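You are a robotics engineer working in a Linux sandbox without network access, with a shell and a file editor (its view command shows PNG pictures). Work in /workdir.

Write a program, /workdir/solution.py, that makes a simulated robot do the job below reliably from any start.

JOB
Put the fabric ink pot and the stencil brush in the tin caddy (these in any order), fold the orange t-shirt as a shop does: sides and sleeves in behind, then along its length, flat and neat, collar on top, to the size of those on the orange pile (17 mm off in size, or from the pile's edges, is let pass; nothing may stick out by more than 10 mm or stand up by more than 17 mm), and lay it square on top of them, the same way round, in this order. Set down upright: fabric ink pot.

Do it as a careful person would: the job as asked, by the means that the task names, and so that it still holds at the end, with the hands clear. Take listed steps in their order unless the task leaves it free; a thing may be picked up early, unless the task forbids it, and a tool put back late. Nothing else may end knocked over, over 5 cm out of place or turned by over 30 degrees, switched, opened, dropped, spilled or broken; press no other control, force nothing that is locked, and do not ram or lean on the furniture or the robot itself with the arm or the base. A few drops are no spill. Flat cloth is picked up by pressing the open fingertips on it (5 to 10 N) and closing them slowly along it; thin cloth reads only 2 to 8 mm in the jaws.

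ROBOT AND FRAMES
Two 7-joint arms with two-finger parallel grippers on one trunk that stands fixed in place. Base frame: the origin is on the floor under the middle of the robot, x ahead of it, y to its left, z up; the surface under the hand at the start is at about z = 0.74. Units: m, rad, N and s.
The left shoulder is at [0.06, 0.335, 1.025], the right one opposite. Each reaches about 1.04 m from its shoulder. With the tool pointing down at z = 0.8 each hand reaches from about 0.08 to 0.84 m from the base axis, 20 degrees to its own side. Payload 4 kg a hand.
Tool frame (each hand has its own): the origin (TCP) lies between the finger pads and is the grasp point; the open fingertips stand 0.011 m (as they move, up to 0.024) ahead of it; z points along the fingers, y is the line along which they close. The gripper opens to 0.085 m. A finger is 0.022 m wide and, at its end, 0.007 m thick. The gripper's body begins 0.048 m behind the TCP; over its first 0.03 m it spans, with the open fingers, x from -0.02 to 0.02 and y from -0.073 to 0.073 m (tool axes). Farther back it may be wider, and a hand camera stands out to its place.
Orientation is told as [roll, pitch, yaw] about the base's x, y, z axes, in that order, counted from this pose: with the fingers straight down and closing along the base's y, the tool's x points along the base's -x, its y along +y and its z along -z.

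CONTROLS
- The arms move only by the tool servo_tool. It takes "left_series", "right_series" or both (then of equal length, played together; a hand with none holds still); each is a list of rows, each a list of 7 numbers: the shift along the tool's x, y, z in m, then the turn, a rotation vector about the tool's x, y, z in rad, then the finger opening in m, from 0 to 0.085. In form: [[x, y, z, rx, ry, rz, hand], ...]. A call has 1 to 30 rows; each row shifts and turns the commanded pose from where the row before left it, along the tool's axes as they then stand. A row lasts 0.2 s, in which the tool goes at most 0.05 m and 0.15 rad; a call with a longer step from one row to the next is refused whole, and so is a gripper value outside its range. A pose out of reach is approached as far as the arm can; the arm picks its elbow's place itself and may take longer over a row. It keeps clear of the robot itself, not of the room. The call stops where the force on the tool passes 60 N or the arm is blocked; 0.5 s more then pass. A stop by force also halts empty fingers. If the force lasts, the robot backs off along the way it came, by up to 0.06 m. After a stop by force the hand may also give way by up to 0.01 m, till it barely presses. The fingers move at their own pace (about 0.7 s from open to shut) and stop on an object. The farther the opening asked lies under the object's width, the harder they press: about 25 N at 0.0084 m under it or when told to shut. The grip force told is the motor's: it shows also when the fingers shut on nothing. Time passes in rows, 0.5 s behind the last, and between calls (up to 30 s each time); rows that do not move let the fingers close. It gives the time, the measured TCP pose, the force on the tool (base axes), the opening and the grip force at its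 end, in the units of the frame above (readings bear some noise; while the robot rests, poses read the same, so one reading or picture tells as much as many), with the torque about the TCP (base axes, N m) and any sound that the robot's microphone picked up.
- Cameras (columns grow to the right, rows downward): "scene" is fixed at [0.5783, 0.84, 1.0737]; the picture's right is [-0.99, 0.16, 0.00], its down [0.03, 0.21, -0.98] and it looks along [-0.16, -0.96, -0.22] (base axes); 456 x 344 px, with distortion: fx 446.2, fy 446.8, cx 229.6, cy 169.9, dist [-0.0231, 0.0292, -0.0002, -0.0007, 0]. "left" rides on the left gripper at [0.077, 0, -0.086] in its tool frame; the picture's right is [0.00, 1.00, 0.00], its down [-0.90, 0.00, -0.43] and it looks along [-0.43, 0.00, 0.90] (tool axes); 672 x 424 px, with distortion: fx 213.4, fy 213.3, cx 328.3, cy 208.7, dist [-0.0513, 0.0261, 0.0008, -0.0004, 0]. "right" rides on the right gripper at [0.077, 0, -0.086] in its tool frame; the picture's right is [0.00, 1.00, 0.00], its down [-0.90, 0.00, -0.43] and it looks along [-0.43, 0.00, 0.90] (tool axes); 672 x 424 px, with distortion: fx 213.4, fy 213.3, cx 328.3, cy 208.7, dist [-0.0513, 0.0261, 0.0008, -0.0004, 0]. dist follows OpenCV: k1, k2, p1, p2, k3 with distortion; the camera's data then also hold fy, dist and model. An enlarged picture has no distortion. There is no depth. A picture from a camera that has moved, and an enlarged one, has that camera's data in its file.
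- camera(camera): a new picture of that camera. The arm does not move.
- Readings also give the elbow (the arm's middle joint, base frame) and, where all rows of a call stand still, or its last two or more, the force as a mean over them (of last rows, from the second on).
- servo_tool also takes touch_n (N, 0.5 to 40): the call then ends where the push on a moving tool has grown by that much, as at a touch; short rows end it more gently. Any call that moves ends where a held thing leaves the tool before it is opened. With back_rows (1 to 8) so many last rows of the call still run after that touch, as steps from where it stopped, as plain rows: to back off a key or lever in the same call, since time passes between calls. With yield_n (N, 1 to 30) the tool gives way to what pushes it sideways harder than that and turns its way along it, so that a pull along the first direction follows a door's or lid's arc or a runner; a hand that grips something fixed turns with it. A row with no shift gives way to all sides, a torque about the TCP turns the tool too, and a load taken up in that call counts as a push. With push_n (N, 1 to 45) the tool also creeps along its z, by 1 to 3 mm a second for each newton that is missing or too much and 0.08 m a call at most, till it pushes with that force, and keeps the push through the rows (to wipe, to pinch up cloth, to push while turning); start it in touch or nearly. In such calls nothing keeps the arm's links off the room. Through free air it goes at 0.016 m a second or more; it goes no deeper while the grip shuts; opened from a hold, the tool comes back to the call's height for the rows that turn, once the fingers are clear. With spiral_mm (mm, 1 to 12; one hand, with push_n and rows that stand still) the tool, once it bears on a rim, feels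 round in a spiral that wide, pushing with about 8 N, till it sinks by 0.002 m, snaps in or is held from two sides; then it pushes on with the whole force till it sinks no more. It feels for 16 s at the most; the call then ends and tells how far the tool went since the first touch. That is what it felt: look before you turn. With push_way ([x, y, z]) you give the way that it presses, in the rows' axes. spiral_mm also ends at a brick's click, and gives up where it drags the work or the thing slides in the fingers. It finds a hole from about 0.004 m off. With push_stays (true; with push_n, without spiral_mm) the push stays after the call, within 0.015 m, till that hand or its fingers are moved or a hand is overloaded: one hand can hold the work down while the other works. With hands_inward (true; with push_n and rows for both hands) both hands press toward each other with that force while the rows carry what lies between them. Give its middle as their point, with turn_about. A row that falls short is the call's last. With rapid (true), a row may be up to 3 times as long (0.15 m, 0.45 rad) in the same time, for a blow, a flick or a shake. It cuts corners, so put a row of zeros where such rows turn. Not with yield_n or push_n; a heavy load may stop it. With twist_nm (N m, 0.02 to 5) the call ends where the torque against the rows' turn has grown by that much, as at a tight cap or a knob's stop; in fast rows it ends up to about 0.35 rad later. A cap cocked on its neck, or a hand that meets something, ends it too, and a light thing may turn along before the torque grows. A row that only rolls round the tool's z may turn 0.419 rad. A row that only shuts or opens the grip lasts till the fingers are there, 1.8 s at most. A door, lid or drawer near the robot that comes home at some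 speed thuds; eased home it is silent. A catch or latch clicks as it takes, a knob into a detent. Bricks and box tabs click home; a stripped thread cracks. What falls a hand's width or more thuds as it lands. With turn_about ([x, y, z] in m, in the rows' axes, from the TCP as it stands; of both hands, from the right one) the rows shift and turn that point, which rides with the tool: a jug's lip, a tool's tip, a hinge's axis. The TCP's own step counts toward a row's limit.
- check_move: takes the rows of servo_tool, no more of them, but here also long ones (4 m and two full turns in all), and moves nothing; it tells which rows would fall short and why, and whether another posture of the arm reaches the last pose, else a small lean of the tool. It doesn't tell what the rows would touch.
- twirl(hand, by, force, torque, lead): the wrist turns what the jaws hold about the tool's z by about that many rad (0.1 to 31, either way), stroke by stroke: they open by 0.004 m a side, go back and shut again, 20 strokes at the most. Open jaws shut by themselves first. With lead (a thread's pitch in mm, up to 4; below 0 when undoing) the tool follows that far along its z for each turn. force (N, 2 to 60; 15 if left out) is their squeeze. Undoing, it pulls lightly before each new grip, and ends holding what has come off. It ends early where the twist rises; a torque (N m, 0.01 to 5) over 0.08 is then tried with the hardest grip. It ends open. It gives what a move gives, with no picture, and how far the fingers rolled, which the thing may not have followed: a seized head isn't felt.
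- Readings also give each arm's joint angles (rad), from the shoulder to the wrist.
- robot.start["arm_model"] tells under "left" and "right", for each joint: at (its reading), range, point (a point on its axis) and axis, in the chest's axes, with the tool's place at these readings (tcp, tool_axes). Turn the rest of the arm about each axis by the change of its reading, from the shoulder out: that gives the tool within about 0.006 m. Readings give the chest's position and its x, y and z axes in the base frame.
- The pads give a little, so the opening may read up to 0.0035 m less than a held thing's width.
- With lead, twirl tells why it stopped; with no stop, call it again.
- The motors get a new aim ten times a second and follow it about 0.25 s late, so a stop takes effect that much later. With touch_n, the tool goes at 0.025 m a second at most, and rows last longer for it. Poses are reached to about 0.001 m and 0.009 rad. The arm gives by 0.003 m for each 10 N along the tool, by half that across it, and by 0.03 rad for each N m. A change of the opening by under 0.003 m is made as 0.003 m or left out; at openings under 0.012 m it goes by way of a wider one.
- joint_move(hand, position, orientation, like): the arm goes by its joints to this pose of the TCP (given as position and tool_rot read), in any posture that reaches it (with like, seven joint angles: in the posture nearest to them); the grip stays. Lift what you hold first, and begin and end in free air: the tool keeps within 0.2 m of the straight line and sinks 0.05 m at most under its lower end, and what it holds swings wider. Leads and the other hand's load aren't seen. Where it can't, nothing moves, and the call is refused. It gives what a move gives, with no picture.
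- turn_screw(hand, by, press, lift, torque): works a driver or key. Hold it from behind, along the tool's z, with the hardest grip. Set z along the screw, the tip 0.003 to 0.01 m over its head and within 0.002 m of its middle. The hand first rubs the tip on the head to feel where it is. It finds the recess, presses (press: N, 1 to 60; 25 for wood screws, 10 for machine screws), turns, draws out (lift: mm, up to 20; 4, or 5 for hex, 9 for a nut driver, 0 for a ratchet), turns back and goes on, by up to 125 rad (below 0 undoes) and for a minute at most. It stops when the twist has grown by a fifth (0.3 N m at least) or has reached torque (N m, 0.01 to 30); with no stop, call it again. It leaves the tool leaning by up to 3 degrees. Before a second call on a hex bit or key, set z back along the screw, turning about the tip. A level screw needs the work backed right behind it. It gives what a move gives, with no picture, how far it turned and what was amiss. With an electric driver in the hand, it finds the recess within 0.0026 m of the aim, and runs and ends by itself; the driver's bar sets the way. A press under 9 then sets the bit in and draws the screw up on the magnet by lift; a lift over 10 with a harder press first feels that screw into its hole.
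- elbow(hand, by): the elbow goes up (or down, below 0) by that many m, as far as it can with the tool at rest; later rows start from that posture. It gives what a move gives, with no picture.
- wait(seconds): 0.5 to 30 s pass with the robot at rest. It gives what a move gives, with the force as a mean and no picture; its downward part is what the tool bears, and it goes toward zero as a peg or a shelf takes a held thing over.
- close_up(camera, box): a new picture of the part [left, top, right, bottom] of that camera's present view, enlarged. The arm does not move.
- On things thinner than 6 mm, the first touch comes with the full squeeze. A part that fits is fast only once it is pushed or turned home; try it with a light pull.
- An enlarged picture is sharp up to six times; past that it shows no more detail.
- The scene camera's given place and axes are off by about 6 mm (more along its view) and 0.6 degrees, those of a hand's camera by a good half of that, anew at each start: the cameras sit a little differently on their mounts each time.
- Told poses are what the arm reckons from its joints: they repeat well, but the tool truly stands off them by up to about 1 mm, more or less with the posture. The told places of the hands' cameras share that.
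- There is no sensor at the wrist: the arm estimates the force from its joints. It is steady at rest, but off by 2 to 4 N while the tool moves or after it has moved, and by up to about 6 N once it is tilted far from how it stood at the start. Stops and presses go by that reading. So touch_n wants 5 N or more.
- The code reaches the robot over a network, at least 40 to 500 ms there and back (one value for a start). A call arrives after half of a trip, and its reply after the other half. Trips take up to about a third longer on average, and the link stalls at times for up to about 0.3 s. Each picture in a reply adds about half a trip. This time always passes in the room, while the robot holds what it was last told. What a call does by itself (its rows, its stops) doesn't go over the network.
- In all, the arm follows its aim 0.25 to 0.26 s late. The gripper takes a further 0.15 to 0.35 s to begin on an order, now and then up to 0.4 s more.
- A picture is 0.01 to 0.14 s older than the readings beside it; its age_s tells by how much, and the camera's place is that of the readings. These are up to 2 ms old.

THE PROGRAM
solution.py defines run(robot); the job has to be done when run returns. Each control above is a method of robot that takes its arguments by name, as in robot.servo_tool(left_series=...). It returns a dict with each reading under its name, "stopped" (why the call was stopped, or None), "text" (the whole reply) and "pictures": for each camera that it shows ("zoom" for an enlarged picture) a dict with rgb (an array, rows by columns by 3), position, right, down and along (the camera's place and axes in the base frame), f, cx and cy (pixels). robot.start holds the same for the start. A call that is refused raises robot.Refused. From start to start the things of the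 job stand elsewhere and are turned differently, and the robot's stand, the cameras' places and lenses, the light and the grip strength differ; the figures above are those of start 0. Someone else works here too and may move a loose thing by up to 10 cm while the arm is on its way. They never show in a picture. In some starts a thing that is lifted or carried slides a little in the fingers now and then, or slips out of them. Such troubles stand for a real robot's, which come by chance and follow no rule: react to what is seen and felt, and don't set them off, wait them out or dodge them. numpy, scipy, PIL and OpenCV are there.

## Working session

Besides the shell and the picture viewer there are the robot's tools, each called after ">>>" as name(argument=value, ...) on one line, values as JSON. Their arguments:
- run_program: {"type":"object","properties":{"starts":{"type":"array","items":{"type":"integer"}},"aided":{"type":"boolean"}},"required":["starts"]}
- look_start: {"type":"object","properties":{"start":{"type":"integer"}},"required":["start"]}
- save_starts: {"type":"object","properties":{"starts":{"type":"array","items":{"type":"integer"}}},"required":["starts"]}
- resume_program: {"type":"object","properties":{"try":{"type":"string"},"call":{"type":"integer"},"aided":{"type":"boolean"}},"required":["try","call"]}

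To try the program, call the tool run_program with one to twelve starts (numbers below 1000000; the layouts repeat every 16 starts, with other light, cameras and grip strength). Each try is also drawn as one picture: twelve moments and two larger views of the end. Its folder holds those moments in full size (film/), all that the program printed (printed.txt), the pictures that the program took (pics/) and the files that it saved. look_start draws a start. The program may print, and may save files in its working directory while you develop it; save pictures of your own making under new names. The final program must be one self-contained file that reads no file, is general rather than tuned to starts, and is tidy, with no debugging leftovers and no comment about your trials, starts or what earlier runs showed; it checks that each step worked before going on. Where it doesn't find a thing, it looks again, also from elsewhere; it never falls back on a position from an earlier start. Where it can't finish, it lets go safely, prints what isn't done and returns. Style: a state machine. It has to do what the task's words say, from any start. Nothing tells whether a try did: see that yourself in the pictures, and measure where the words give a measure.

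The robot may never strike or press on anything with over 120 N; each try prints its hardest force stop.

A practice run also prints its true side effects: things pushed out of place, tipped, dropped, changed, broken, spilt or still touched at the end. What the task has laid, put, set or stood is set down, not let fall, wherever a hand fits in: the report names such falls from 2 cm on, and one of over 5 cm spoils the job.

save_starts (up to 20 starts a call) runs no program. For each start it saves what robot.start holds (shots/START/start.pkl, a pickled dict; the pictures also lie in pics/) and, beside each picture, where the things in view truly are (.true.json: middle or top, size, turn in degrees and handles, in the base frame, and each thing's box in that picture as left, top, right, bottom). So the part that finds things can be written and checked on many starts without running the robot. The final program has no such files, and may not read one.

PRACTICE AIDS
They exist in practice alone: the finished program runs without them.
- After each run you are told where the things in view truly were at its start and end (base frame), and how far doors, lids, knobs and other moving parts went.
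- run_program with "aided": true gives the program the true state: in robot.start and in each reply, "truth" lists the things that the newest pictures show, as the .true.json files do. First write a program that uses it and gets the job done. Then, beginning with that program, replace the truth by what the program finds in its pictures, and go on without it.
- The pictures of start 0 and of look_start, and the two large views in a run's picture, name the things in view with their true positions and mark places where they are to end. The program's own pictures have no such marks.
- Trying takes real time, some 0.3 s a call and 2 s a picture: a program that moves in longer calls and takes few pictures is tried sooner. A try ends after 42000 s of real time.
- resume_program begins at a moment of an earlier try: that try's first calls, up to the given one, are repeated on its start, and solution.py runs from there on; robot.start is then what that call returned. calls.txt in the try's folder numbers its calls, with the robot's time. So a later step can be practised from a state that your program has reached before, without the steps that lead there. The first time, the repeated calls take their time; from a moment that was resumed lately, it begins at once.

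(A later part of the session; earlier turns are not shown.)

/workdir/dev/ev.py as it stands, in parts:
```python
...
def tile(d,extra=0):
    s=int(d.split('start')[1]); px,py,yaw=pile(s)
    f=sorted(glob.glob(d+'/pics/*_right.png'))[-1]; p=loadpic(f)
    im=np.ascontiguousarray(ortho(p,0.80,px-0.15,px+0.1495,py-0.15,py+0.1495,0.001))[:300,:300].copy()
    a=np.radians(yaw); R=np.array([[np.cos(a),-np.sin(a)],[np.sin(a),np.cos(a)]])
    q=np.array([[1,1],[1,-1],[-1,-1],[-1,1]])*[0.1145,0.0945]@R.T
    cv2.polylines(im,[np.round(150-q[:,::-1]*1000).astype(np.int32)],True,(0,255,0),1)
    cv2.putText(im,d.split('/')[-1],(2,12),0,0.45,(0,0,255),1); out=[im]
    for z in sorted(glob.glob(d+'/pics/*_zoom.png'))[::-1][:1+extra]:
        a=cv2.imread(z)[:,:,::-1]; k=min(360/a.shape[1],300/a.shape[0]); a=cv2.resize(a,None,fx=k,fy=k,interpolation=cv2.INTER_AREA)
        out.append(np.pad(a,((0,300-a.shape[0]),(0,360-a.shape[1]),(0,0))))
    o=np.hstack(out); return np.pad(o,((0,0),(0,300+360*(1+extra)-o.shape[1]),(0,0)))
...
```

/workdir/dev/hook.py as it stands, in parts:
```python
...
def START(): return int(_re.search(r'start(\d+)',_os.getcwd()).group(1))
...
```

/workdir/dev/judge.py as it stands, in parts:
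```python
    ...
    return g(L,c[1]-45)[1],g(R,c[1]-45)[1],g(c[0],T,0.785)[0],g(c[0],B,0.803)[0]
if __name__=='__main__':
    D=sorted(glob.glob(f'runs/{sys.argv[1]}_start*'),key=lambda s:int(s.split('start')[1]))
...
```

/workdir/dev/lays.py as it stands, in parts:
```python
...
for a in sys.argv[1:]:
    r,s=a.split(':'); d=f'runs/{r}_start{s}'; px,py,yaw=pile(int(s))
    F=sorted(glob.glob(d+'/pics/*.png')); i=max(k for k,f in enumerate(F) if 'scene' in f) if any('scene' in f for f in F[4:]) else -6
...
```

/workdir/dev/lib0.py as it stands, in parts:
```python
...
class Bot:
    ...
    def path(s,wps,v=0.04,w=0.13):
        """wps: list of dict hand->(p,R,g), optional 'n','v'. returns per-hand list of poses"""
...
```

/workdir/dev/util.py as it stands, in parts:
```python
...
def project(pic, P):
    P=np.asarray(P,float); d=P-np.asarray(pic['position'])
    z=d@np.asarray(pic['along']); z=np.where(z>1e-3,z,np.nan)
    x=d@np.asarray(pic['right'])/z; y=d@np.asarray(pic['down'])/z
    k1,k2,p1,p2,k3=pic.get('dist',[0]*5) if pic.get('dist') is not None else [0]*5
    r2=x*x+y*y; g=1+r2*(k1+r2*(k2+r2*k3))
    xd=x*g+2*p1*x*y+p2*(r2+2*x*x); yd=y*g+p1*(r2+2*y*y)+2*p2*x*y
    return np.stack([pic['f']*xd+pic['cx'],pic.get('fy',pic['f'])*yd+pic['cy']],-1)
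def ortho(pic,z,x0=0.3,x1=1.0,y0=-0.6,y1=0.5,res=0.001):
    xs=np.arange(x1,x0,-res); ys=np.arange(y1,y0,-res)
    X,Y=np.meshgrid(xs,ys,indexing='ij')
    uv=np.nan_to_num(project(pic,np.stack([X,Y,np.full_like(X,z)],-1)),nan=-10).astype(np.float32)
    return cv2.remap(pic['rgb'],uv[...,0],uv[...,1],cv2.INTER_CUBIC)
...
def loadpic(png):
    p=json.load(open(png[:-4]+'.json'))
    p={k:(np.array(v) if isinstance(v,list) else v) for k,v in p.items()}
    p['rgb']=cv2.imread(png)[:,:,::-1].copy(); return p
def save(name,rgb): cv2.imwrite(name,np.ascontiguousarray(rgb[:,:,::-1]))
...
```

>>> run_program(starts=[100,101,102,103,104,105,106,107,108,109,110,111])

```text
start 100: the program ran to its end; ended at 366 s after 125 calls; force stops 0; side effects: none; picture: runs/032_start100/film.png
truly, at the start (base frame, m): fabric ink pot middle [0.506, -0.214, 0.766], turned -80.0 degrees; tin caddy top [0.735, -0.365, 0.743], turned -90.0 degrees; stencil brush middle [0.465, 0.197, 0.787], turned -119.0 degrees; orange t-shirt middle [0.646, -0.005, 0.742], its own corners (two of the hem, then the upper outer ends) [[0.415, 0.162, 0.742], [0.415, -0.171, 0.742], [0.761, -0.257, 0.743], [0.761, 0.247, 0.743]], the middle of its top edge [0.849, -0.005, 0.742], 100% lying open; folded orange t-shirt middle [0.536, -0.36, 0.771], turned -89.0 degrees; folded orange t-shirt middle [0.535, -0.368, 0.75], turned -91.0 degrees; tin caddy middle [0.735, -0.365, 0.755], turned -90.0 degrees; checked napkin middle [0.607, 0.469, 0.76], its own corners [[0.706, 0.527, 0.741], [0.652, 0.406, 0.741], [0.652, 0.416, 0.756], [0.493, 0.545, 0.741]], 28% lying open
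truly, at the end (base frame, m): fabric ink pot middle [0.758, -0.4, 0.77], turned 76.0 degrees; tin caddy top [0.735, -0.365, 0.743], turned -90.0 degrees; stencil brush middle [0.759, -0.328, 0.791], turned -171.0 degrees; orange t-shirt middle [0.524, -0.361, 0.795], its own corners (two of the hem, then the upper outer ends) [[0.601, -0.319, 0.785], [0.583, -0.397, 0.798], [0.602, -0.326, 0.791], [0.569, -0.368, 0.787]], the middle of its top edge [0.644, -0.357, 0.783], 30% lying open; folded orange t-shirt middle [0.536, -0.36, 0.771], turned -89.0 degrees; folded orange t-shirt middle [0.535, -0.368, 0.75], turned -91.0 degrees; tin caddy middle [0.735, -0.365, 0.755], turned -90.0 degrees
The job is done.

start 101: the program ran to its end; ended at 260 s after 148 calls; force stops 0; side effects: none; picture: runs/032_start101/film.png
truly, at the start (base frame, m): fabric ink pot middle [0.499, -0.257, 0.766], turned -91.0 degrees; tin caddy top [0.735, -0.415, 0.743], turned -90.0 degrees; stencil brush middle [0.542, 0.18, 0.787], turned -120.0 degrees; orange t-shirt middle [0.646, -0.055, 0.742], its own corners (two of the hem, then the upper outer ends) [[0.415, 0.112, 0.742], [0.415, -0.221, 0.742], [0.761, -0.307, 0.743], [0.761, 0.197, 0.743]], the middle of its top edge [0.849, -0.055, 0.742], 100% lying open; folded orange t-shirt middle [0.536, -0.41, 0.771], turned -89.0 degrees; folded orange t-shirt middle [0.535, -0.418, 0.75], turned -91.0 degrees; tin caddy middle [0.735, -0.415, 0.755], turned -90.0 degrees
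truly, at the end (base frame, m): fabric ink pot middle [0.755, -0.444, 0.77], turned 177.0 degrees; tin caddy top [0.735, -0.415, 0.743], turned -90.0 degrees; stencil brush middle [0.761, -0.374, 0.791], turned -167.0 degrees; orange t-shirt middle [0.646, -0.055, 0.742], its own corners (two of the hem, then the upper outer ends) [[0.415, 0.112, 0.742], [0.415, -0.221, 0.742], [0.761, -0.307, 0.743], [0.761, 0.197, 0.743]], the middle of its top edge [0.849, -0.055, 0.742], 100% lying open; folded orange t-shirt middle [0.536, -0.41, 0.771], turned -89.0 degrees
locate: the stencil brush is not found
locate: the stencil brush is not found
locate: the stencil brush is not found
locate: the stencil brush is not found
locate: the stencil brush is not found
locate: the stencil brush is not found
locate: the stencil brush is not found
Not done: put the stencil brush in the caddy; fold the t-shirt; lay it square on the pile.

start 102: the program ran to its end; ended at 275 s after 94 calls; force stops 0; side effects: none; picture: runs/032_start102/film.png
truly, at the start (base frame, m): fabric ink pot middle [0.48, -0.205, 0.766], turned -82.0 degrees; tin caddy top [0.735, -0.365, 0.743], turned -90.0 degrees; stencil brush middle [0.587, 0.258, 0.787], turned -116.0 degrees; orange t-shirt middle [0.646, -0.005, 0.742], its own corners (two of the hem, then the upper outer ends) [[0.415, 0.162, 0.742], [0.415, -0.171, 0.742], [0.761, -0.257, 0.743], [0.761, 0.247, 0.743]], the middle of its top edge [0.849, -0.005, 0.742], 100% lying open; folded orange t-shirt middle [0.536, -0.36, 0.771], turned -89.0 degrees; folded orange t-shirt middle [0.535, -0.368, 0.75], turned -91.0 degrees; tin caddy middle [0.735, -0.365, 0.755], turned -90.0 degrees
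truly, at the end (base frame, m): fabric ink pot middle [0.753, -0.396, 0.77], turned -174.0 degrees; tin caddy top [0.735, -0.365, 0.743], turned -90.0 degrees; stencil brush middle [0.756, -0.327, 0.791], turned -170.0 degrees; orange t-shirt middle [0.521, -0.36, 0.795], its own corners (two of the hem, then the upper outer ends) [[0.602, -0.305, 0.785], [0.607, -0.423, 0.789], [0.588, -0.331, 0.805], [0.574, -0.395, 0.792]], the middle of its top edge [0.64, -0.357, 0.783], 30% lying open; folded orange t-shirt middle [0.536, -0.36, 0.771], turned -89.0 degrees; folded orange t-shirt middle [0.535, -0.368, 0.75], turned -91.0 degrees; tin caddy middle [0.735, -0.365, 0.755], turned -90.0 degrees
The job is done.

start 103: the program ran to its end; ended at 256 s after 94 calls; force stops 0; side effects: none; picture: runs/032_start103/film.png
truly, at the start (base frame, m): fabric ink pot middle [0.479, -0.207, 0.766], turned -101.0 degrees; tin caddy top [0.735, -0.365, 0.743], turned -90.0 degrees; stencil brush middle [0.573, 0.186, 0.787], turned -126.0 degrees; orange t-shirt middle [0.646, -0.005, 0.742], its own corners (two of the hem, then the upper outer ends) [[0.415, 0.161, 0.742], [0.415, -0.172, 0.742], [0.761, -0.258, 0.743], [0.761, 0.247, 0.743]], the middle of its top edge [0.849, -0.005, 0.742], 100% lying open; folded orange t-shirt middle [0.536, -0.36, 0.771], turned -89.0 degrees; folded orange t-shirt middle [0.535, -0.368, 0.75], turned -91.0 degrees; tin caddy middle [0.735, -0.365, 0.755], turned -90.0 degrees
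truly, at the end (base frame, m): fabric ink pot middle [0.756, -0.398, 0.77], turned 169.0 degrees; tin caddy top [0.735, -0.365, 0.743], turned -90.0 degrees; stencil brush middle [0.758, -0.327, 0.791], turned -172.0 degrees; orange t-shirt middle [0.522, -0.36, 0.795], its own corners (two of the hem, then the upper outer ends) [[0.605, -0.315, 0.785], [0.603, -0.417, 0.786], [0.569, -0.304, 0.803], [0.581, -0.401, 0.795]], the middle of its top edge [0.645, -0.357, 0.783], 30% lying open; folded orange t-shirt middle [0.536, -0.36, 0.771], turned -89.0 degrees; folded orange t-shirt middle [0.535, -0.368, 0.75], turned -91.0 degrees; tin caddy middle [0.735, -0.365, 0.755], turned -90.0 degrees
The job is done.

start 104: the program ran to its end; ended at 289 s after 115 calls; force stops 0; side effects: none; picture: runs/032_start104/film.png
truly, at the start (base frame, m): fabric ink pot middle [0.526, -0.217, 0.766], turned -81.0 degrees; tin caddy top [0.735, -0.365, 0.743], turned -90.0 degrees; stencil brush middle [0.608, 0.306, 0.752], turned 137.0 degrees; orange t-shirt middle [0.646, -0.005, 0.742], its own corners (two of the hem, then the upper outer ends) [[0.415, 0.161, 0.742], [0.415, -0.172, 0.742], [0.761, -0.258, 0.743], [0.761, 0.247, 0.743]], the middle of its top edge [0.849, -0.005, 0.742], 100% lying open; folded orange t-shirt middle [0.53, -0.359, 0.771], turned -90.0 degrees; folded orange t-shirt middle [0.528, -0.368, 0.75], turned -93.0 degrees; tin caddy middle [0.735, -0.365, 0.755], turned -90.0 degrees
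truly, at the end (base frame, m): fabric ink pot middle [0.758, -0.402, 0.77], turned -171.0 degrees; tin caddy top [0.735, -0.365, 0.743], turned -90.0 degrees; stencil brush middle [0.735, -0.33, 0.756], turned 129.0 degrees; orange t-shirt middle [0.513, -0.354, 0.793], its own corners (two of the hem, then the upper outer ends) [[0.586, -0.29, 0.785], [0.597, -0.449, 0.789], [0.575, -0.318, 0.795], [0.56, -0.377, 0.788]], the middle of its top edge [0.64, -0.348, 0.783], 32% lying open; folded orange t-shirt middle [0.53, -0.359, 0.771], turned -90.0 degrees; folded orange t-shirt middle [0.528, -0.368, 0.75], turned -93.0 degrees; tin caddy middle [0.735, -0.365, 0.755], turned -90.0 degrees; checked napkin middle [0.607, 0.469, 0.76], its own corners [[0.706, 0.527, 0.741], [0.653, 0.406, 0.741], [0.652, 0.416, 0.756], [0.493, 0.545, 0.741]], 28% lying open
inspect: the t-shirt stands out over the pile
Not done: lay it square on the pile.

start 105: the program ran to its end; ended at 234 s after 96 calls; force stops 0; side effects: none; picture: runs/032_start105/film.png
truly, at the start (base frame, m): fabric ink pot middle [0.559, -0.206, 0.766], turned -86.0 degrees; tin caddy top [0.735, -0.365, 0.743], turned -90.0 degrees; stencil brush middle [0.61, 0.287, 0.752], turned -83.0 degrees; orange t-shirt middle [0.646, -0.005, 0.742], its own corners (two of the hem, then the upper outer ends) [[0.415, 0.162, 0.742], [0.415, -0.171, 0.742], [0.761, -0.257, 0.743], [0.761, 0.247, 0.743]], the middle of its top edge [0.849, -0.005, 0.742], 100% lying open; folded orange t-shirt middle [0.536, -0.36, 0.771], turned -89.0 degrees; folded orange t-shirt middle [0.535, -0.368, 0.75], turned -91.0 degrees; tin caddy middle [0.735, -0.365, 0.755], turned -90.0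 degrees
truly, at the end (base frame, m): fabric ink pot middle [0.757, -0.399, 0.77], turned -178.0 degrees; tin caddy top [0.735, -0.365, 0.743], turned -90.0 degrees; stencil brush middle [0.738, -0.328, 0.756], turned 128.0 degrees; orange t-shirt middle [0.523, 0.108, 0.747], its own corners (two of the hem, then the upper outer ends) [[0.475, -0.124, 0.742], [0.568, -0.124, 0.742], [0.464, 0.215, 0.745], [0.598, 0.213, 0.741]], the middle of its top edge [0.521, 0.308, 0.742], 53% lying open; checked napkin middle [0.607, 0.469, 0.76], its own corners [[0.706, 0.527, 0.741], [0.652, 0.406, 0.741], [0.652, 0.416, 0.756], [0.493, 0.545, 0.741]], 28% lying open
pinch_middle: the sides are not folded in neatly
Not done: fold the t-shirt; lay it square on the pile.

start 106: the program ran to its end; ended at 252 s after 100 calls; force stops 0; side effects: none; picture: runs/032_start106/film.png
truly, at the start (base frame, m): fabric ink pot middle [0.493, -0.27, 0.766], turned -91.0 degrees; tin caddy top [0.735, -0.415, 0.743], turned -90.0 degrees; stencil brush middle [0.478, 0.168, 0.787], turned -58.0 degrees; orange t-shirt middle [0.646, -0.055, 0.742], its own corners (two of the hem, then the upper outer ends) [[0.415, 0.111, 0.742], [0.415, -0.222, 0.742], [0.761, -0.308, 0.743], [0.761, 0.197, 0.743]], the middle of its top edge [0.849, -0.055, 0.742], 100% lying open; folded orange t-shirt middle [0.536, -0.41, 0.771], turned -89.0 degrees; folded orange t-shirt middle [0.535, -0.418, 0.75], turned -91.0 degrees; tin caddy middle [0.735, -0.415, 0.755], turned -90.0 degrees
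truly, at the end (base frame, m): fabric ink pot middle [0.756, -0.448, 0.77], turned 177.0 degrees; tin caddy top [0.735, -0.415, 0.743], turned -90.0 degrees; stencil brush middle [0.76, -0.377, 0.791], turned -108.0 degrees; orange t-shirt middle [0.522, -0.41, 0.797], its own corners (two of the hem, then the upper outer ends) [[0.599, -0.347, 0.783], [0.613, -0.467, 0.784], [0.582, -0.359, 0.804], [0.573, -0.417, 0.791]], the middle of its top edge [0.642, -0.416, 0.79], 28% lying open; folded orange t-shirt middle [0.536, -0.41, 0.771], turned -89.0 degrees; folded orange t-shirt middle [0.535, -0.418, 0.75], turned -91.0 degrees; tin caddy middle [0.735, -0.415, 0.755], turned -90.0 degrees; checked napkin middle [0.607, 0.419, 0.76], its own corners [[0.706, 0.477, 0.741], [0.653, 0.356, 0.741], [0.652, 0.366, 0.756], [0.493, 0.495, 0.741]], 28% lying open
The job is done.

start 107: the program ran to its end; ended at 276 s after 98 calls; force stops 0; side effects: none; picture: runs/032_start107/film.png
truly, at the start (base frame, m): fabric ink pot middle [0.54, -0.206, 0.766], turned -71.0 degrees; tin caddy top [0.735, -0.365, 0.743], turned -90.0 degrees; stencil brush middle [0.565, 0.238, 0.787], turned -105.0 degrees; orange t-shirt middle [0.646, -0.005, 0.742], its own corners (two of the hem, then the upper outer ends) [[0.415, 0.162, 0.742], [0.415, -0.171, 0.742], [0.761, -0.257, 0.743], [0.761, 0.247, 0.743]], the middle of its top edge [0.849, -0.005, 0.742], 100% lying open; folded orange t-shirt middle [0.536, -0.36, 0.771], turned -89.0 degrees; folded orange t-shirt middle [0.535, -0.368, 0.75], turned -91.0 degrees; tin caddy middle [0.735, -0.365, 0.755], turned -90.0 degrees
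truly, at the end (base frame, m): fabric ink pot middle [0.755, -0.399, 0.77], turned -164.0 degrees; tin caddy top [0.735, -0.365, 0.743], turned -90.0 degrees; stencil brush middle [0.76, -0.328, 0.791], turned -154.0 degrees; orange t-shirt middle [0.522, -0.362, 0.796], its own corners (two of the hem, then the upper outer ends) [[0.6, -0.317, 0.786], [0.605, -0.405, 0.786], [0.583, -0.316, 0.802], [0.564, -0.393, 0.793]], the middle of its top edge [0.641, -0.362, 0.783], 29% lying open; folded orange t-shirt middle [0.536, -0.36, 0.771], turned -89.0 degrees; folded orange t-shirt middle [0.535, -0.368, 0.75], turned -91.0 degrees; tin caddy middle [0.735, -0.365, 0.755], turned -90.0 degrees
The job is done.

start 108: the program ran to its end; ended at 330 s after 120 calls; force stops 0; side effects: none; picture: runs/032_start108/film.png
truly, at the start (base frame, m): fabric ink pot middle [0.56, -0.204, 0.766], turned -90.0 degrees; tin caddy top [0.735, -0.365, 0.743], turned -90.0 degrees; stencil brush middle [0.536, 0.324, 0.752], turned -72.0 degrees; orange t-shirt middle [0.646, -0.005, 0.742], its own corners (two of the hem, then the upper outer ends) [[0.415, 0.161, 0.742], [0.415, -0.172, 0.742], [0.761, -0.258, 0.743], [0.761, 0.247, 0.743]], the middle of its top edge [0.849, -0.005, 0.742], 100% lying open; folded orange t-shirt middle [0.536, -0.36, 0.771], turned -89.0 degrees; folded orange t-shirt middle [0.535, -0.368, 0.75], turned -91.0 degrees; tin caddy middle [0.735, -0.365, 0.755], turned -90.0 degrees; checked napkin middle [0.607, 0.469, 0.76], its own corners [[0.706, 0.527, 0.741], [0.653, 0.406, 0.741], [0.652, 0.416, 0.756], [0.493, 0.545, 0.741]], 28% lying open
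truly, at the end (base frame, m): fabric ink pot middle [0.757, -0.401, 0.77], turned 174.0 degrees; tin caddy top [0.735, -0.365, 0.743], turned -90.0 degrees; stencil brush middle [0.736, -0.33, 0.756], turned 129.0 degrees; orange t-shirt middle [0.519, -0.358, 0.794], its own corners (two of the hem, then the upper outer ends) [[0.599, -0.299, 0.785], [0.595, -0.411, 0.792], [0.589, -0.322, 0.795], [0.567, -0.352, 0.787]], the middle of its top edge [0.644, -0.36, 0.783], 31% lying open; folded orange t-shirt middle [0.536, -0.36, 0.771], turned -89.0 degrees; folded orange t-shirt middle [0.535, -0.368, 0.75], turned -91.0 degrees; tin caddy middle [0.735, -0.365, 0.755], turned -90.0 degrees
The job is done.

start 109: the program ran to its end; ended at 282 s after 111 calls; force stops 0; side effects: none; picture: runs/032_start109/film.png
truly, at the start (base frame, m): fabric ink pot middle [0.578, -0.208, 0.766], turned -85.0 degrees; tin caddy top [0.785, -0.365, 0.743], turned -90.0 degrees; stencil brush middle [0.535, 0.265, 0.752], turned -17.0 degrees; orange t-shirt middle [0.696, -0.005, 0.742], its own corners (two of the hem, then the upper outer ends) [[0.465, 0.161, 0.742], [0.465, -0.172, 0.742], [0.811, -0.258, 0.743], [0.811, 0.247, 0.743]], the middle of its top edge [0.899, -0.005, 0.742], 100% lying open; folded orange t-shirt middle [0.586, -0.36, 0.771], turned -89.0 degrees; folded orange t-shirt middle [0.585, -0.368, 0.75], turned -91.0 degrees; tin caddy middle [0.785, -0.365, 0.755], turned -90.0 degrees; checked napkin middle [0.657, 0.469, 0.76], its own corners [[0.756, 0.527, 0.741], [0.703, 0.406, 0.741], [0.702, 0.416, 0.756], [0.543, 0.545, 0.741]], 28% lying open
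truly, at the end (base frame, m): fabric ink pot middle [0.803, -0.404, 0.77], turned -177.0 degrees; tin caddy top [0.785, -0.365, 0.743], turned -90.0 degrees; stencil brush middle [0.786, -0.332, 0.756], turned -52.0 degrees; orange t-shirt middle [0.573, -0.36, 0.795], its own corners (two of the hem, then the upper outer ends) [[0.653, -0.296, 0.786], [0.663, -0.41, 0.786], [0.638, -0.329, 0.803], [0.612, -0.383, 0.786]], the middle of its top edge [0.691, -0.361, 0.783], 30% lying open; folded orange t-shirt middle [0.586, -0.36, 0.771], turned -89.0 degrees; folded orange t-shirt middle [0.585, -0.369, 0.75], turned -91.0 degrees; tin caddy middle [0.785, -0.365, 0.755], turned -90.0 degrees
The job is done.

start 110: the program ran to its end; ended at 279 s after 117 calls; force stops 0; side effects: none; picture: runs/032_start110/film.png
truly, at the start (base frame, m): fabric ink pot middle [0.481, -0.212, 0.766], turned -94.0 degrees; tin caddy top [0.735, -0.365, 0.743], turned -90.0 degrees; stencil brush middle [0.523, 0.214, 0.752], turned 153.0 degrees; orange t-shirt middle [0.646, -0.005, 0.742], its own corners (two of the hem, then the upper outer ends) [[0.415, 0.161, 0.742], [0.415, -0.172, 0.742], [0.761, -0.258, 0.743], [0.761, 0.247, 0.743]], the middle of its top edge [0.849, -0.005, 0.742], 100% lying open; folded orange t-shirt middle [0.536, -0.36, 0.771], turned -89.0 degrees; folded orange t-shirt middle [0.535, -0.368, 0.75], turned -91.0 degrees; tin caddy middle [0.735, -0.365, 0.755], turned -90.0 degrees
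truly, at the end (base frame, m): fabric ink pot middle [0.757, -0.404, 0.77], turned 175.0 degrees; tin caddy top [0.735, -0.365, 0.743], turned -90.0 degrees; stencil brush middle [0.735, -0.329, 0.756], turned 130.0 degrees; orange t-shirt middle [0.518, -0.363, 0.794], its own corners (two of the hem, then the upper outer ends) [[0.611, -0.315, 0.789], [0.61, -0.404, 0.785], [0.573, -0.31, 0.8], [0.572, -0.39, 0.796]], the middle of its top edge [0.638, -0.372, 0.783], 29% lying open; folded orange t-shirt middle [0.536, -0.36, 0.771], turned -89.0 degrees; folded orange t-shirt middle [0.535, -0.368, 0.75], turned -91.0 degrees; tin caddy middle [0.735, -0.365, 0.755], turned -90.0 degrees
The job is done.

start 111: the program ran to its end; ended at 299 s after 117 calls; force stops 0; side effects: none; picture: runs/032_start111/film.png
truly, at the start (base frame, m): fabric ink pot middle [0.513, -0.206, 0.766], turned -102.0 degrees; tin caddy top [0.735, -0.365, 0.743], turned -90.0 degrees; stencil brush middle [0.615, 0.241, 0.752], turned -26.0 degrees; orange t-shirt middle [0.646, -0.005, 0.742], its own corners (two of the hem, then the upper outer ends) [[0.415, 0.161, 0.742], [0.415, -0.172, 0.742], [0.761, -0.258, 0.743], [0.761, 0.247, 0.743]], the middle of its top edge [0.849, -0.005, 0.742], 100% lying open; folded orange t-shirt middle [0.536, -0.36, 0.771], turned -89.0 degrees; folded orange t-shirt middle [0.535, -0.368, 0.75], turned -91.0 degrees; tin caddy middle [0.735, -0.365, 0.755], turned -90.0 degrees; checked napkin middle [0.607, 0.469, 0.76], its own corners [[0.706, 0.527, 0.741], [0.653, 0.406, 0.741], [0.652, 0.416, 0.756], [0.493, 0.545, 0.741]], 28% lying open
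truly, at the end (base frame, m): fabric ink pot middle [0.754, -0.404, 0.77], turned 164.0 degrees; tin caddy top [0.735, -0.365, 0.743], turned -90.0 degrees; stencil brush middle [0.734, -0.333, 0.756], turned 128.0 degrees; orange t-shirt middle [0.52, -0.364, 0.797], its own corners (two of the hem, then the upper outer ends) [[0.605, -0.321, 0.79], [0.599, -0.409, 0.786], [0.585, -0.319, 0.807], [0.57, -0.415, 0.805]], the middle of its top edge [0.637, -0.364, 0.783], 28% lying open; folded orange t-shirt middle [0.536, -0.36, 0.771], turned -89.0 degrees; folded orange t-shirt middle [0.535, -0.368, 0.75], turned -91.0 degrees; tin caddy middle [0.735, -0.365, 0.755], turned -90.0 degrees; checked napkin middle [0.607, 0.469, 0.76], its own corners [[0.706, 0.527, 0.741], [0.653, 0.406, 0.741], [0.652, 0.416, 0.756], [0.493, 0.545, 0.741]], 28% lying open
The job is done.
```

```bash
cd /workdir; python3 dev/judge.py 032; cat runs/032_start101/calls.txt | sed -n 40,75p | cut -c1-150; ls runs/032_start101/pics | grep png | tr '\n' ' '
```

```text
032_start100       outline L  +2 R +13 far +11 near  -7 size 204x233 | The job is done.
032_start101       outline L  -3 R -16 far -12 near -15 size 170x202 | box L  +0 R -14 far  -6 near  -9 size 175x214 | locate: the stencil brush is not found / locate: the stencil brush is not found / locate: the stencil brush is not found / locate: the stencil brush i
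032_start102       outline L  +7 R  +7 far  +1 near  +2 size 202x231 | The job is done.
032_start103       outline L  +1 R  +3 far  +4 near  -1 size 193x232 | box L  +4 R  +4 far  +7 near  +6 size 198x242 | The job is done.
032_start104       outline L +13 R +12 far  +8 near  +7 size 215x243 | box L +18 R +16 far +15 near +13 size 223x257 | inspect: the t-shirt stands out over the pile / Not done: lay it square on the pile.
032_start105       | pinch_middle: the sides are not folded in neatly / Not done: fold the t-shirt; lay it square on the pile.
032_start106       outline L  +0 R  +7 far  +2 near  -2 size 196x229 | The job is done.
032_start107       outline L  +2 R  +8 far  +3 near  -0 size 199x232 | box L  +5 R +11 far  +6 near  +7 size 205x243 | The job is done.
032_start108       outline L  +6 R  +6 far  +3 near  +5 size 201x237 | The job is done.
032_start109       outline L  +8 R  +7 far  +3 near  -3 size 203x228 | The job is done.
032_start110       outline L  +3 R  +8 far  -5 near  +6 size 200x231 | The job is done.
032_start111       outline L  -8 R +10 far  -3 near  +7 size 191x233 | The job is done.
40 98.2 s camera
41 101.5 s joint_move
42 104.3 s joint_move
43 105.8 s servo_tool
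44 106.1 s camera
45 108.0 s servo_tool
46 108.3 s camera
47 109.9 s servo_tool
48 113.0 s servo_tool
49 115.6 s servo_tool
50 120.7 s servo_tool
51 121.0 s camera
52 123.9 s servo_tool
53 127.3 s servo_tool
54 129.1 s servo_tool
55 131.3 s servo_tool
56 133.2 s servo_tool
57 133.6 s camera
58 137.2 s joint_move
59 140.1 s joint_move
60 140.4 s camera
61 141.0 s camera
62 143.2 s joint_move
63 145.0 s joint_move
64 145.3 s camera
65 145.8 s camera
66 148.4 s joint_move
67 150.7 s joint_move
68 151.0 s camera
69 151.5 s camera
70 153.7 s wait
71 155.6 s joint_move
72 157.2 s joint_move
73 157.5 s camera
74 158.0 s camera
75 160.2 s joint_move
000_left.png 000_right.png 000_scene.png 005_left.png 006_right.png 010_right.png 013_right.png 016_right.png 018_right.png 020_right.png 025_left.png 026_right.png 031_right.png 033_right.png 040_right.png 048_right.png 052_left.png 053_right.png 058_right.png 061_right.png 067_right.png 075_right.png 079_left.png 080_right.png 083_left.png 084_right.png 088_left.png 089_right.png 094_left.png 095_right.png 098_left.png 099_right.png 103_left.png 104_right.png 109_left.png 110_right.png 113_left.png 114_right.png 118_left.png 119_right.png 123_left.png 124_right.png 128_left.png 129_right.png 132_left.png 133_right.png 138_left.png 139_right.png 142_left.png 143_right.png 147_left.png 148_right.png 152_left.png 153_right.png 157_left.png 158_right.png 161_left.png 162_right.png 167_left.png 168_right.png 171_left.png 172_right.png 176_left.png 177_right.png /workdir/dev/judge.py:16: RuntimeWarning: divide by zero encountered in scalar divide
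  im=cv2.remap(rgb,px[...,0],px[...,1],cv2.INTER_CUBIC); g=np.median(im[150:200,100:300,0]); im=np.clip(im*(175/g),0,255).astype(np.uint8)
/workdir/dev/judge.py:16: RuntimeWarning: invalid value encountered in multiply
  im=cv2.remap(rgb,px[...,0],px[...,1],cv2.INTER_CUBIC); g=np.median(im[150:200,100:300,0]); im=np.clip(im*(175/g),0,255).astype(np.uint8)
/workdir/dev/judge.py:16: RuntimeWarning: invalid value encountered in cast
  im=cv2.remap(rgb,px[...,0],px[...,1],cv2.INTER_CUBIC); g=np.median(im[150:200,100:300,0]); im=np.clip(im*(175/g),0,255).astype(np.uint8)
```

View /workdir/tmp/m.png

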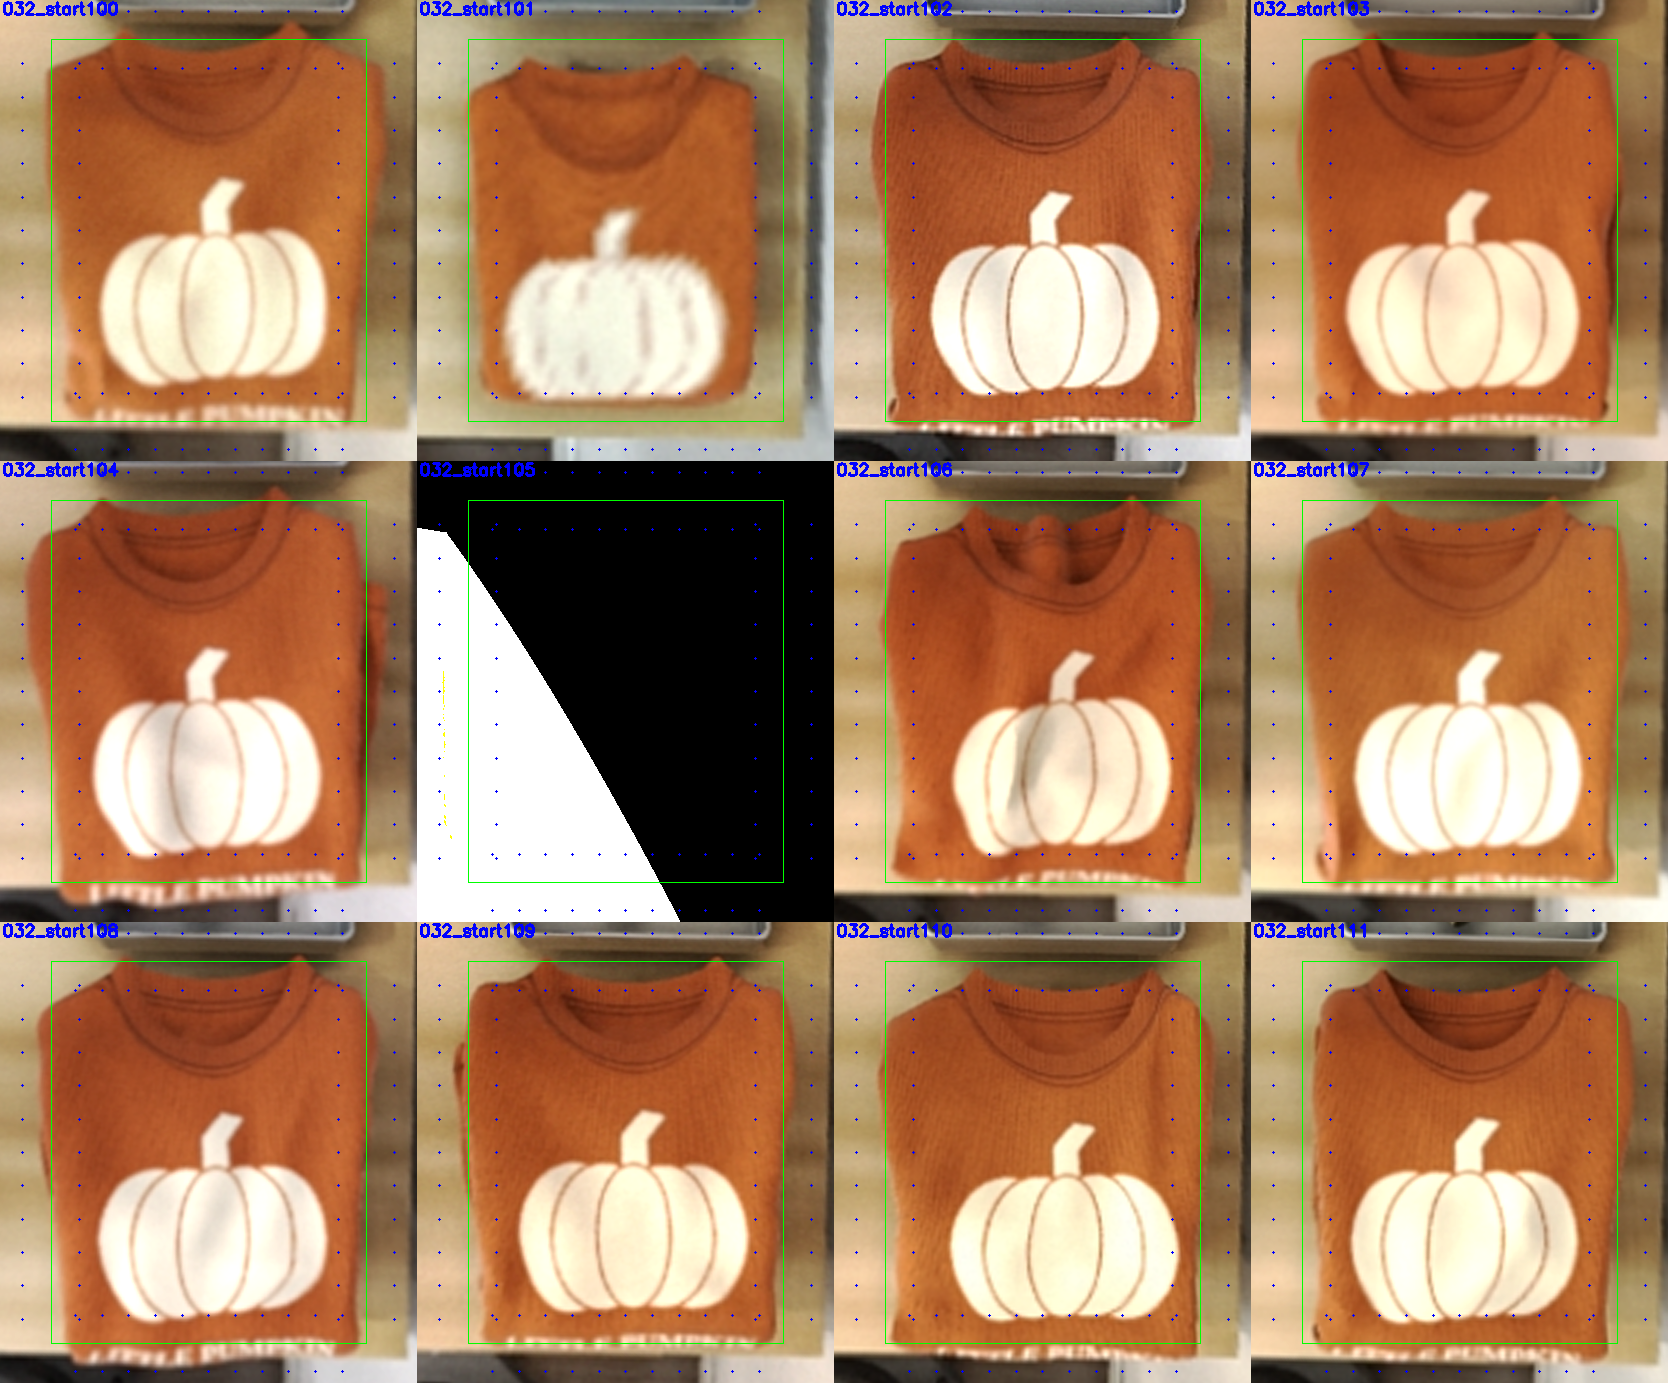

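```bash
cd /workdir; cat > dev/strips2.py <<'E'
# strips2.py RUN:START ... (unaided runs): after fold 1, strip, and the square_up views
import sys,glob,re,cv2,numpy as np; sys.path.insert(0,'/workdir/dev')
from util import *
def find(d):
    F=[f for f in sorted(glob.glob(d+'/pics/*_right.png'))]; P=[json.load(open(f[:-4]+'.json'))['position'] for f in F]
    a=[f for f,p in zip(F,P) if abs(p[2]-1.21)<0.004]; b=[f for f,p in zip(F,P) if abs(p[2]-1.08)<0.004 and a and f>a[-1]]
    return (a[-1] if a else None),(b[-1] if b else None)
if __name__=='__main__':
  T=[]
  for a in sys.argv[1:]:
    r,s=a.split(':'); d=f'runs/{r}_start{s}'; oy=-0.05*(int(s)%16 in(5,10)); ox=0.05*(int(s)%16==13); col=[]
    for f,x1 in zip(find(d),(0.79,0.66)):
        if f: col.append(ortho(loadpic(f),0.748,0.40+ox,x1+ox,-0.165+oy,0.3449+oy,0.00125))
    if not col: continue
    im=np.vstack([c[:,:408] for c in col]).copy(); cv2.putText(im,a,(2,14),0,0.5,(0,0,255),1); T.append(im[:520])
  T=[np.pad(t,((0,520-t.shape[0]),(0,0),(0,0))) for t in T]; T+=[np.zeros_like(T[0])]*(-len(T)%4)
  save('tmp/m.png',np.vstack([np.hstack(T[i:i+4]) for i in range(0,len(T),4)]))
E
python3 dev/strips2.py 032:{100,102,103,104,105,106,107,108,109,110,111}
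python3 - <<'E'
import cv2,numpy as np
a=[cv2.imread(f'/workdir/runs/032_start101/pics/{n}.png') for n in('075_right','080_right','067_right','061_right')]
cv2.imwrite('/workdir/tmp/m2.png',np.vstack([np.hstack(a[:2]),np.hstack(a[2:])]))
E
```

```text
(no output)
```

View /workdir/tmp/m.png

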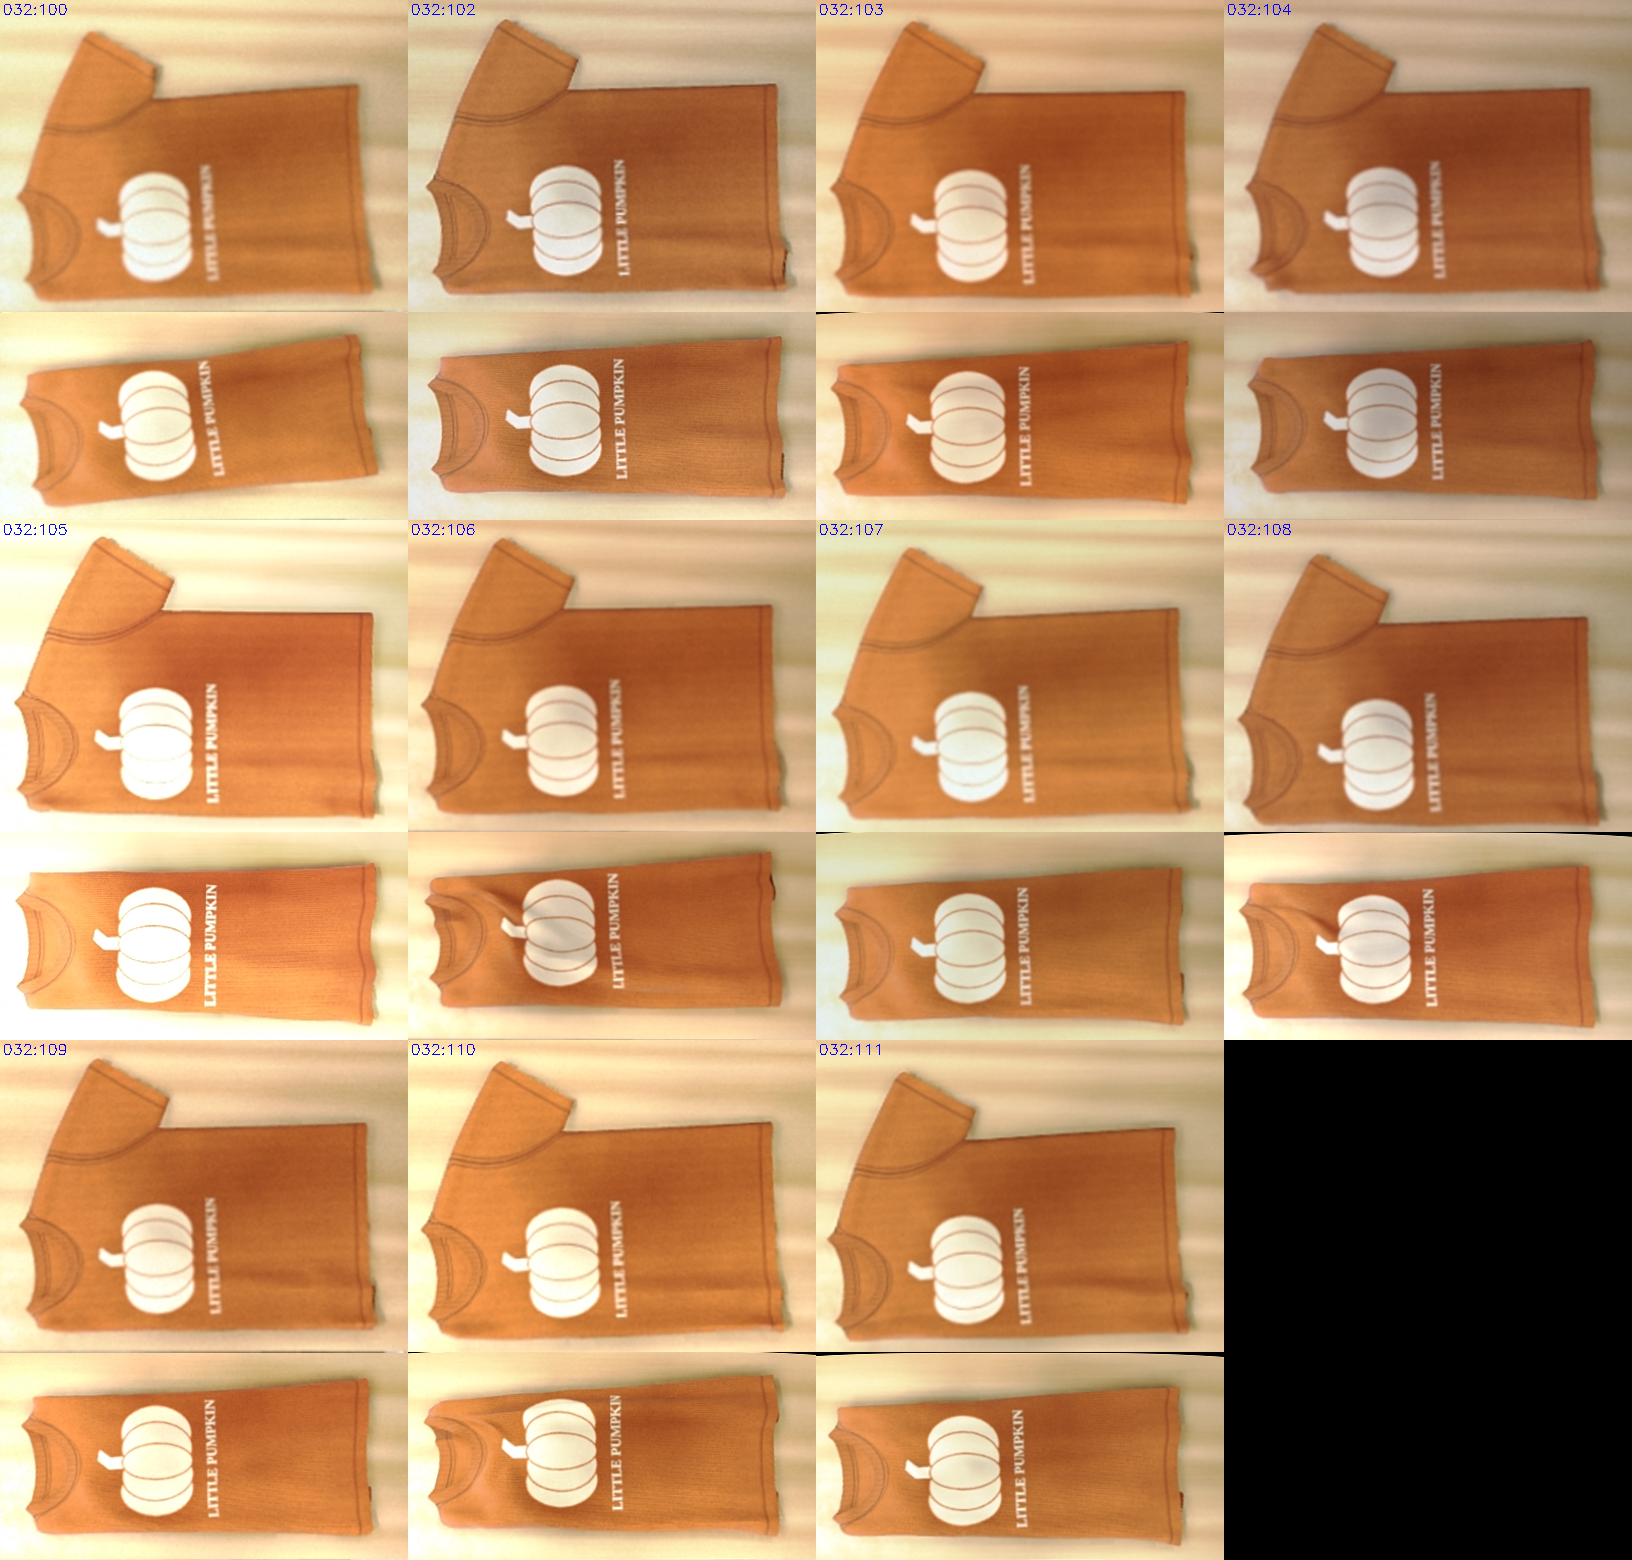

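View /workdir/tmp/m2.png

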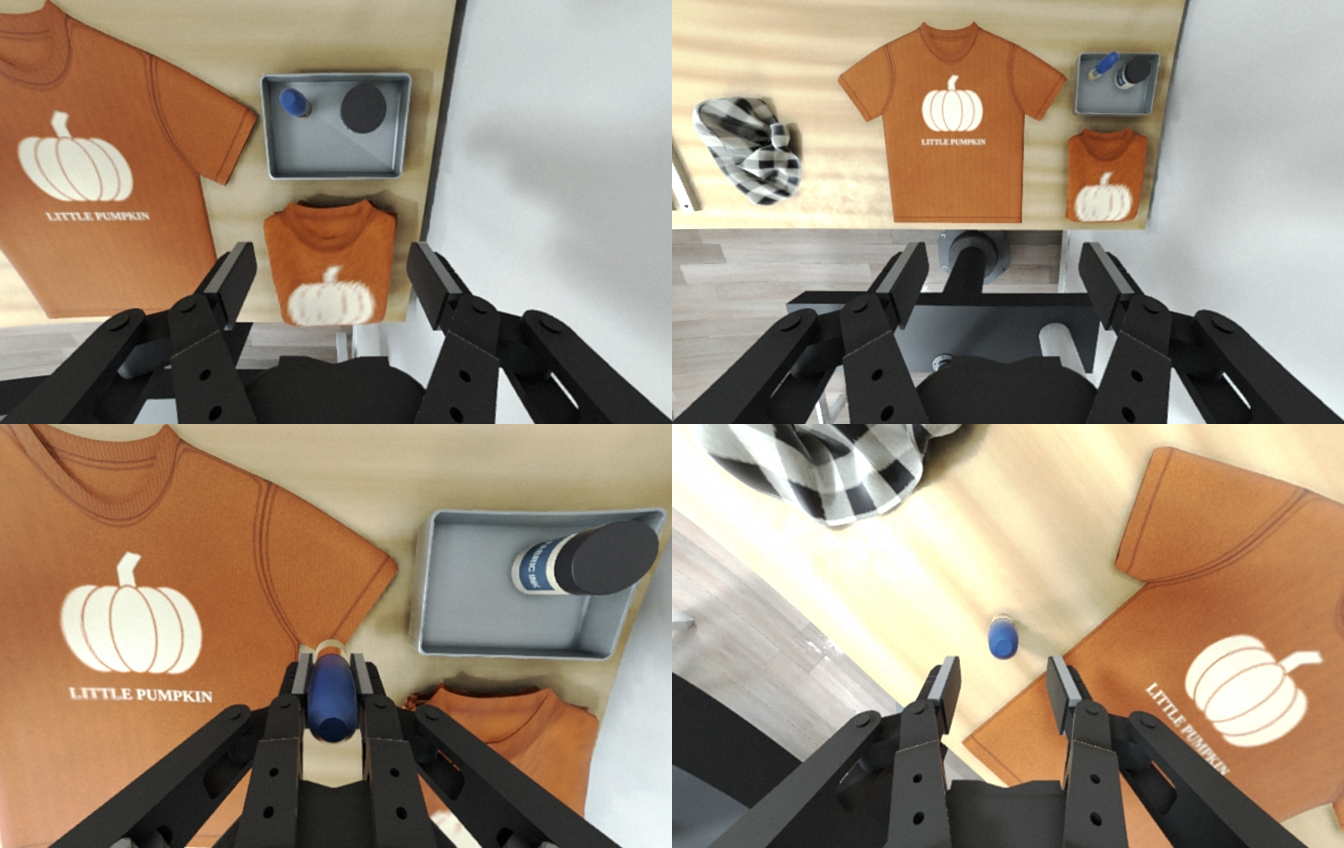

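>>> save_starts(starts=[200,201,202,203,204,205,206,207,208,209,210,211,212,213,214,215,216,217,218,219])

```text
shots/200: start.pkl, pics/000_scene.true.json, pics/000_right.true.json, pics/000_left.true.json
shots/201: start.pkl, pics/000_scene.true.json, pics/000_right.true.json, pics/000_left.true.json
shots/202: start.pkl, pics/000_scene.true.json, pics/000_right.true.json, pics/000_left.true.json
shots/203: start.pkl, pics/000_scene.true.json, pics/000_right.true.json, pics/000_left.true.json
shots/204: start.pkl, pics/000_scene.true.json, pics/000_right.true.json, pics/000_left.true.json
shots/205: start.pkl, pics/000_scene.true.json, pics/000_right.true.json, pics/000_left.true.json
shots/206: start.pkl, pics/000_scene.true.json, pics/000_right.true.json, pics/000_left.true.json
shots/207: start.pkl, pics/000_scene.true.json, pics/000_right.true.json, pics/000_left.true.json
shots/208: start.pkl, pics/000_scene.true.json, pics/000_right.true.json, pics/000_left.true.json
shots/209: start.pkl, pics/000_scene.true.json, pics/000_right.true.json, pics/000_left.true.json
shots/210: start.pkl, pics/000_scene.true.json, pics/000_right.true.json, pics/000_left.true.json
shots/211: start.pkl, pics/000_scene.true.json, pics/000_right.true.json, pics/000_left.true.json
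shots/212: start.pkl, pics/000_scene.true.json, pics/000_right.true.json, pics/000_left.true.json
shots/213: start.pkl, pics/000_scene.true.json, pics/000_right.true.json, pics/000_left.true.json
shots/214: start.pkl, pics/000_scene.true.json, pics/000_right.true.json, pics/000_left.true.json
shots/215: start.pkl, pics/000_scene.true.json, pics/000_right.true.json, pics/000_left.true.json
shots/216: start.pkl, pics/000_scene.true.json, pics/000_right.true.json, pics/000_left.true.json
shots/217: start.pkl, pics/000_scene.true.json, pics/000_right.true.json, pics/000_left.true.json
shots/218: start.pkl, pics/000_scene.true.json, pics/000_right.true.json, pics/000_left.true.json
shots/219: start.pkl, pics/000_scene.true.json, pics/000_right.true.json, pics/000_left.true.json
```

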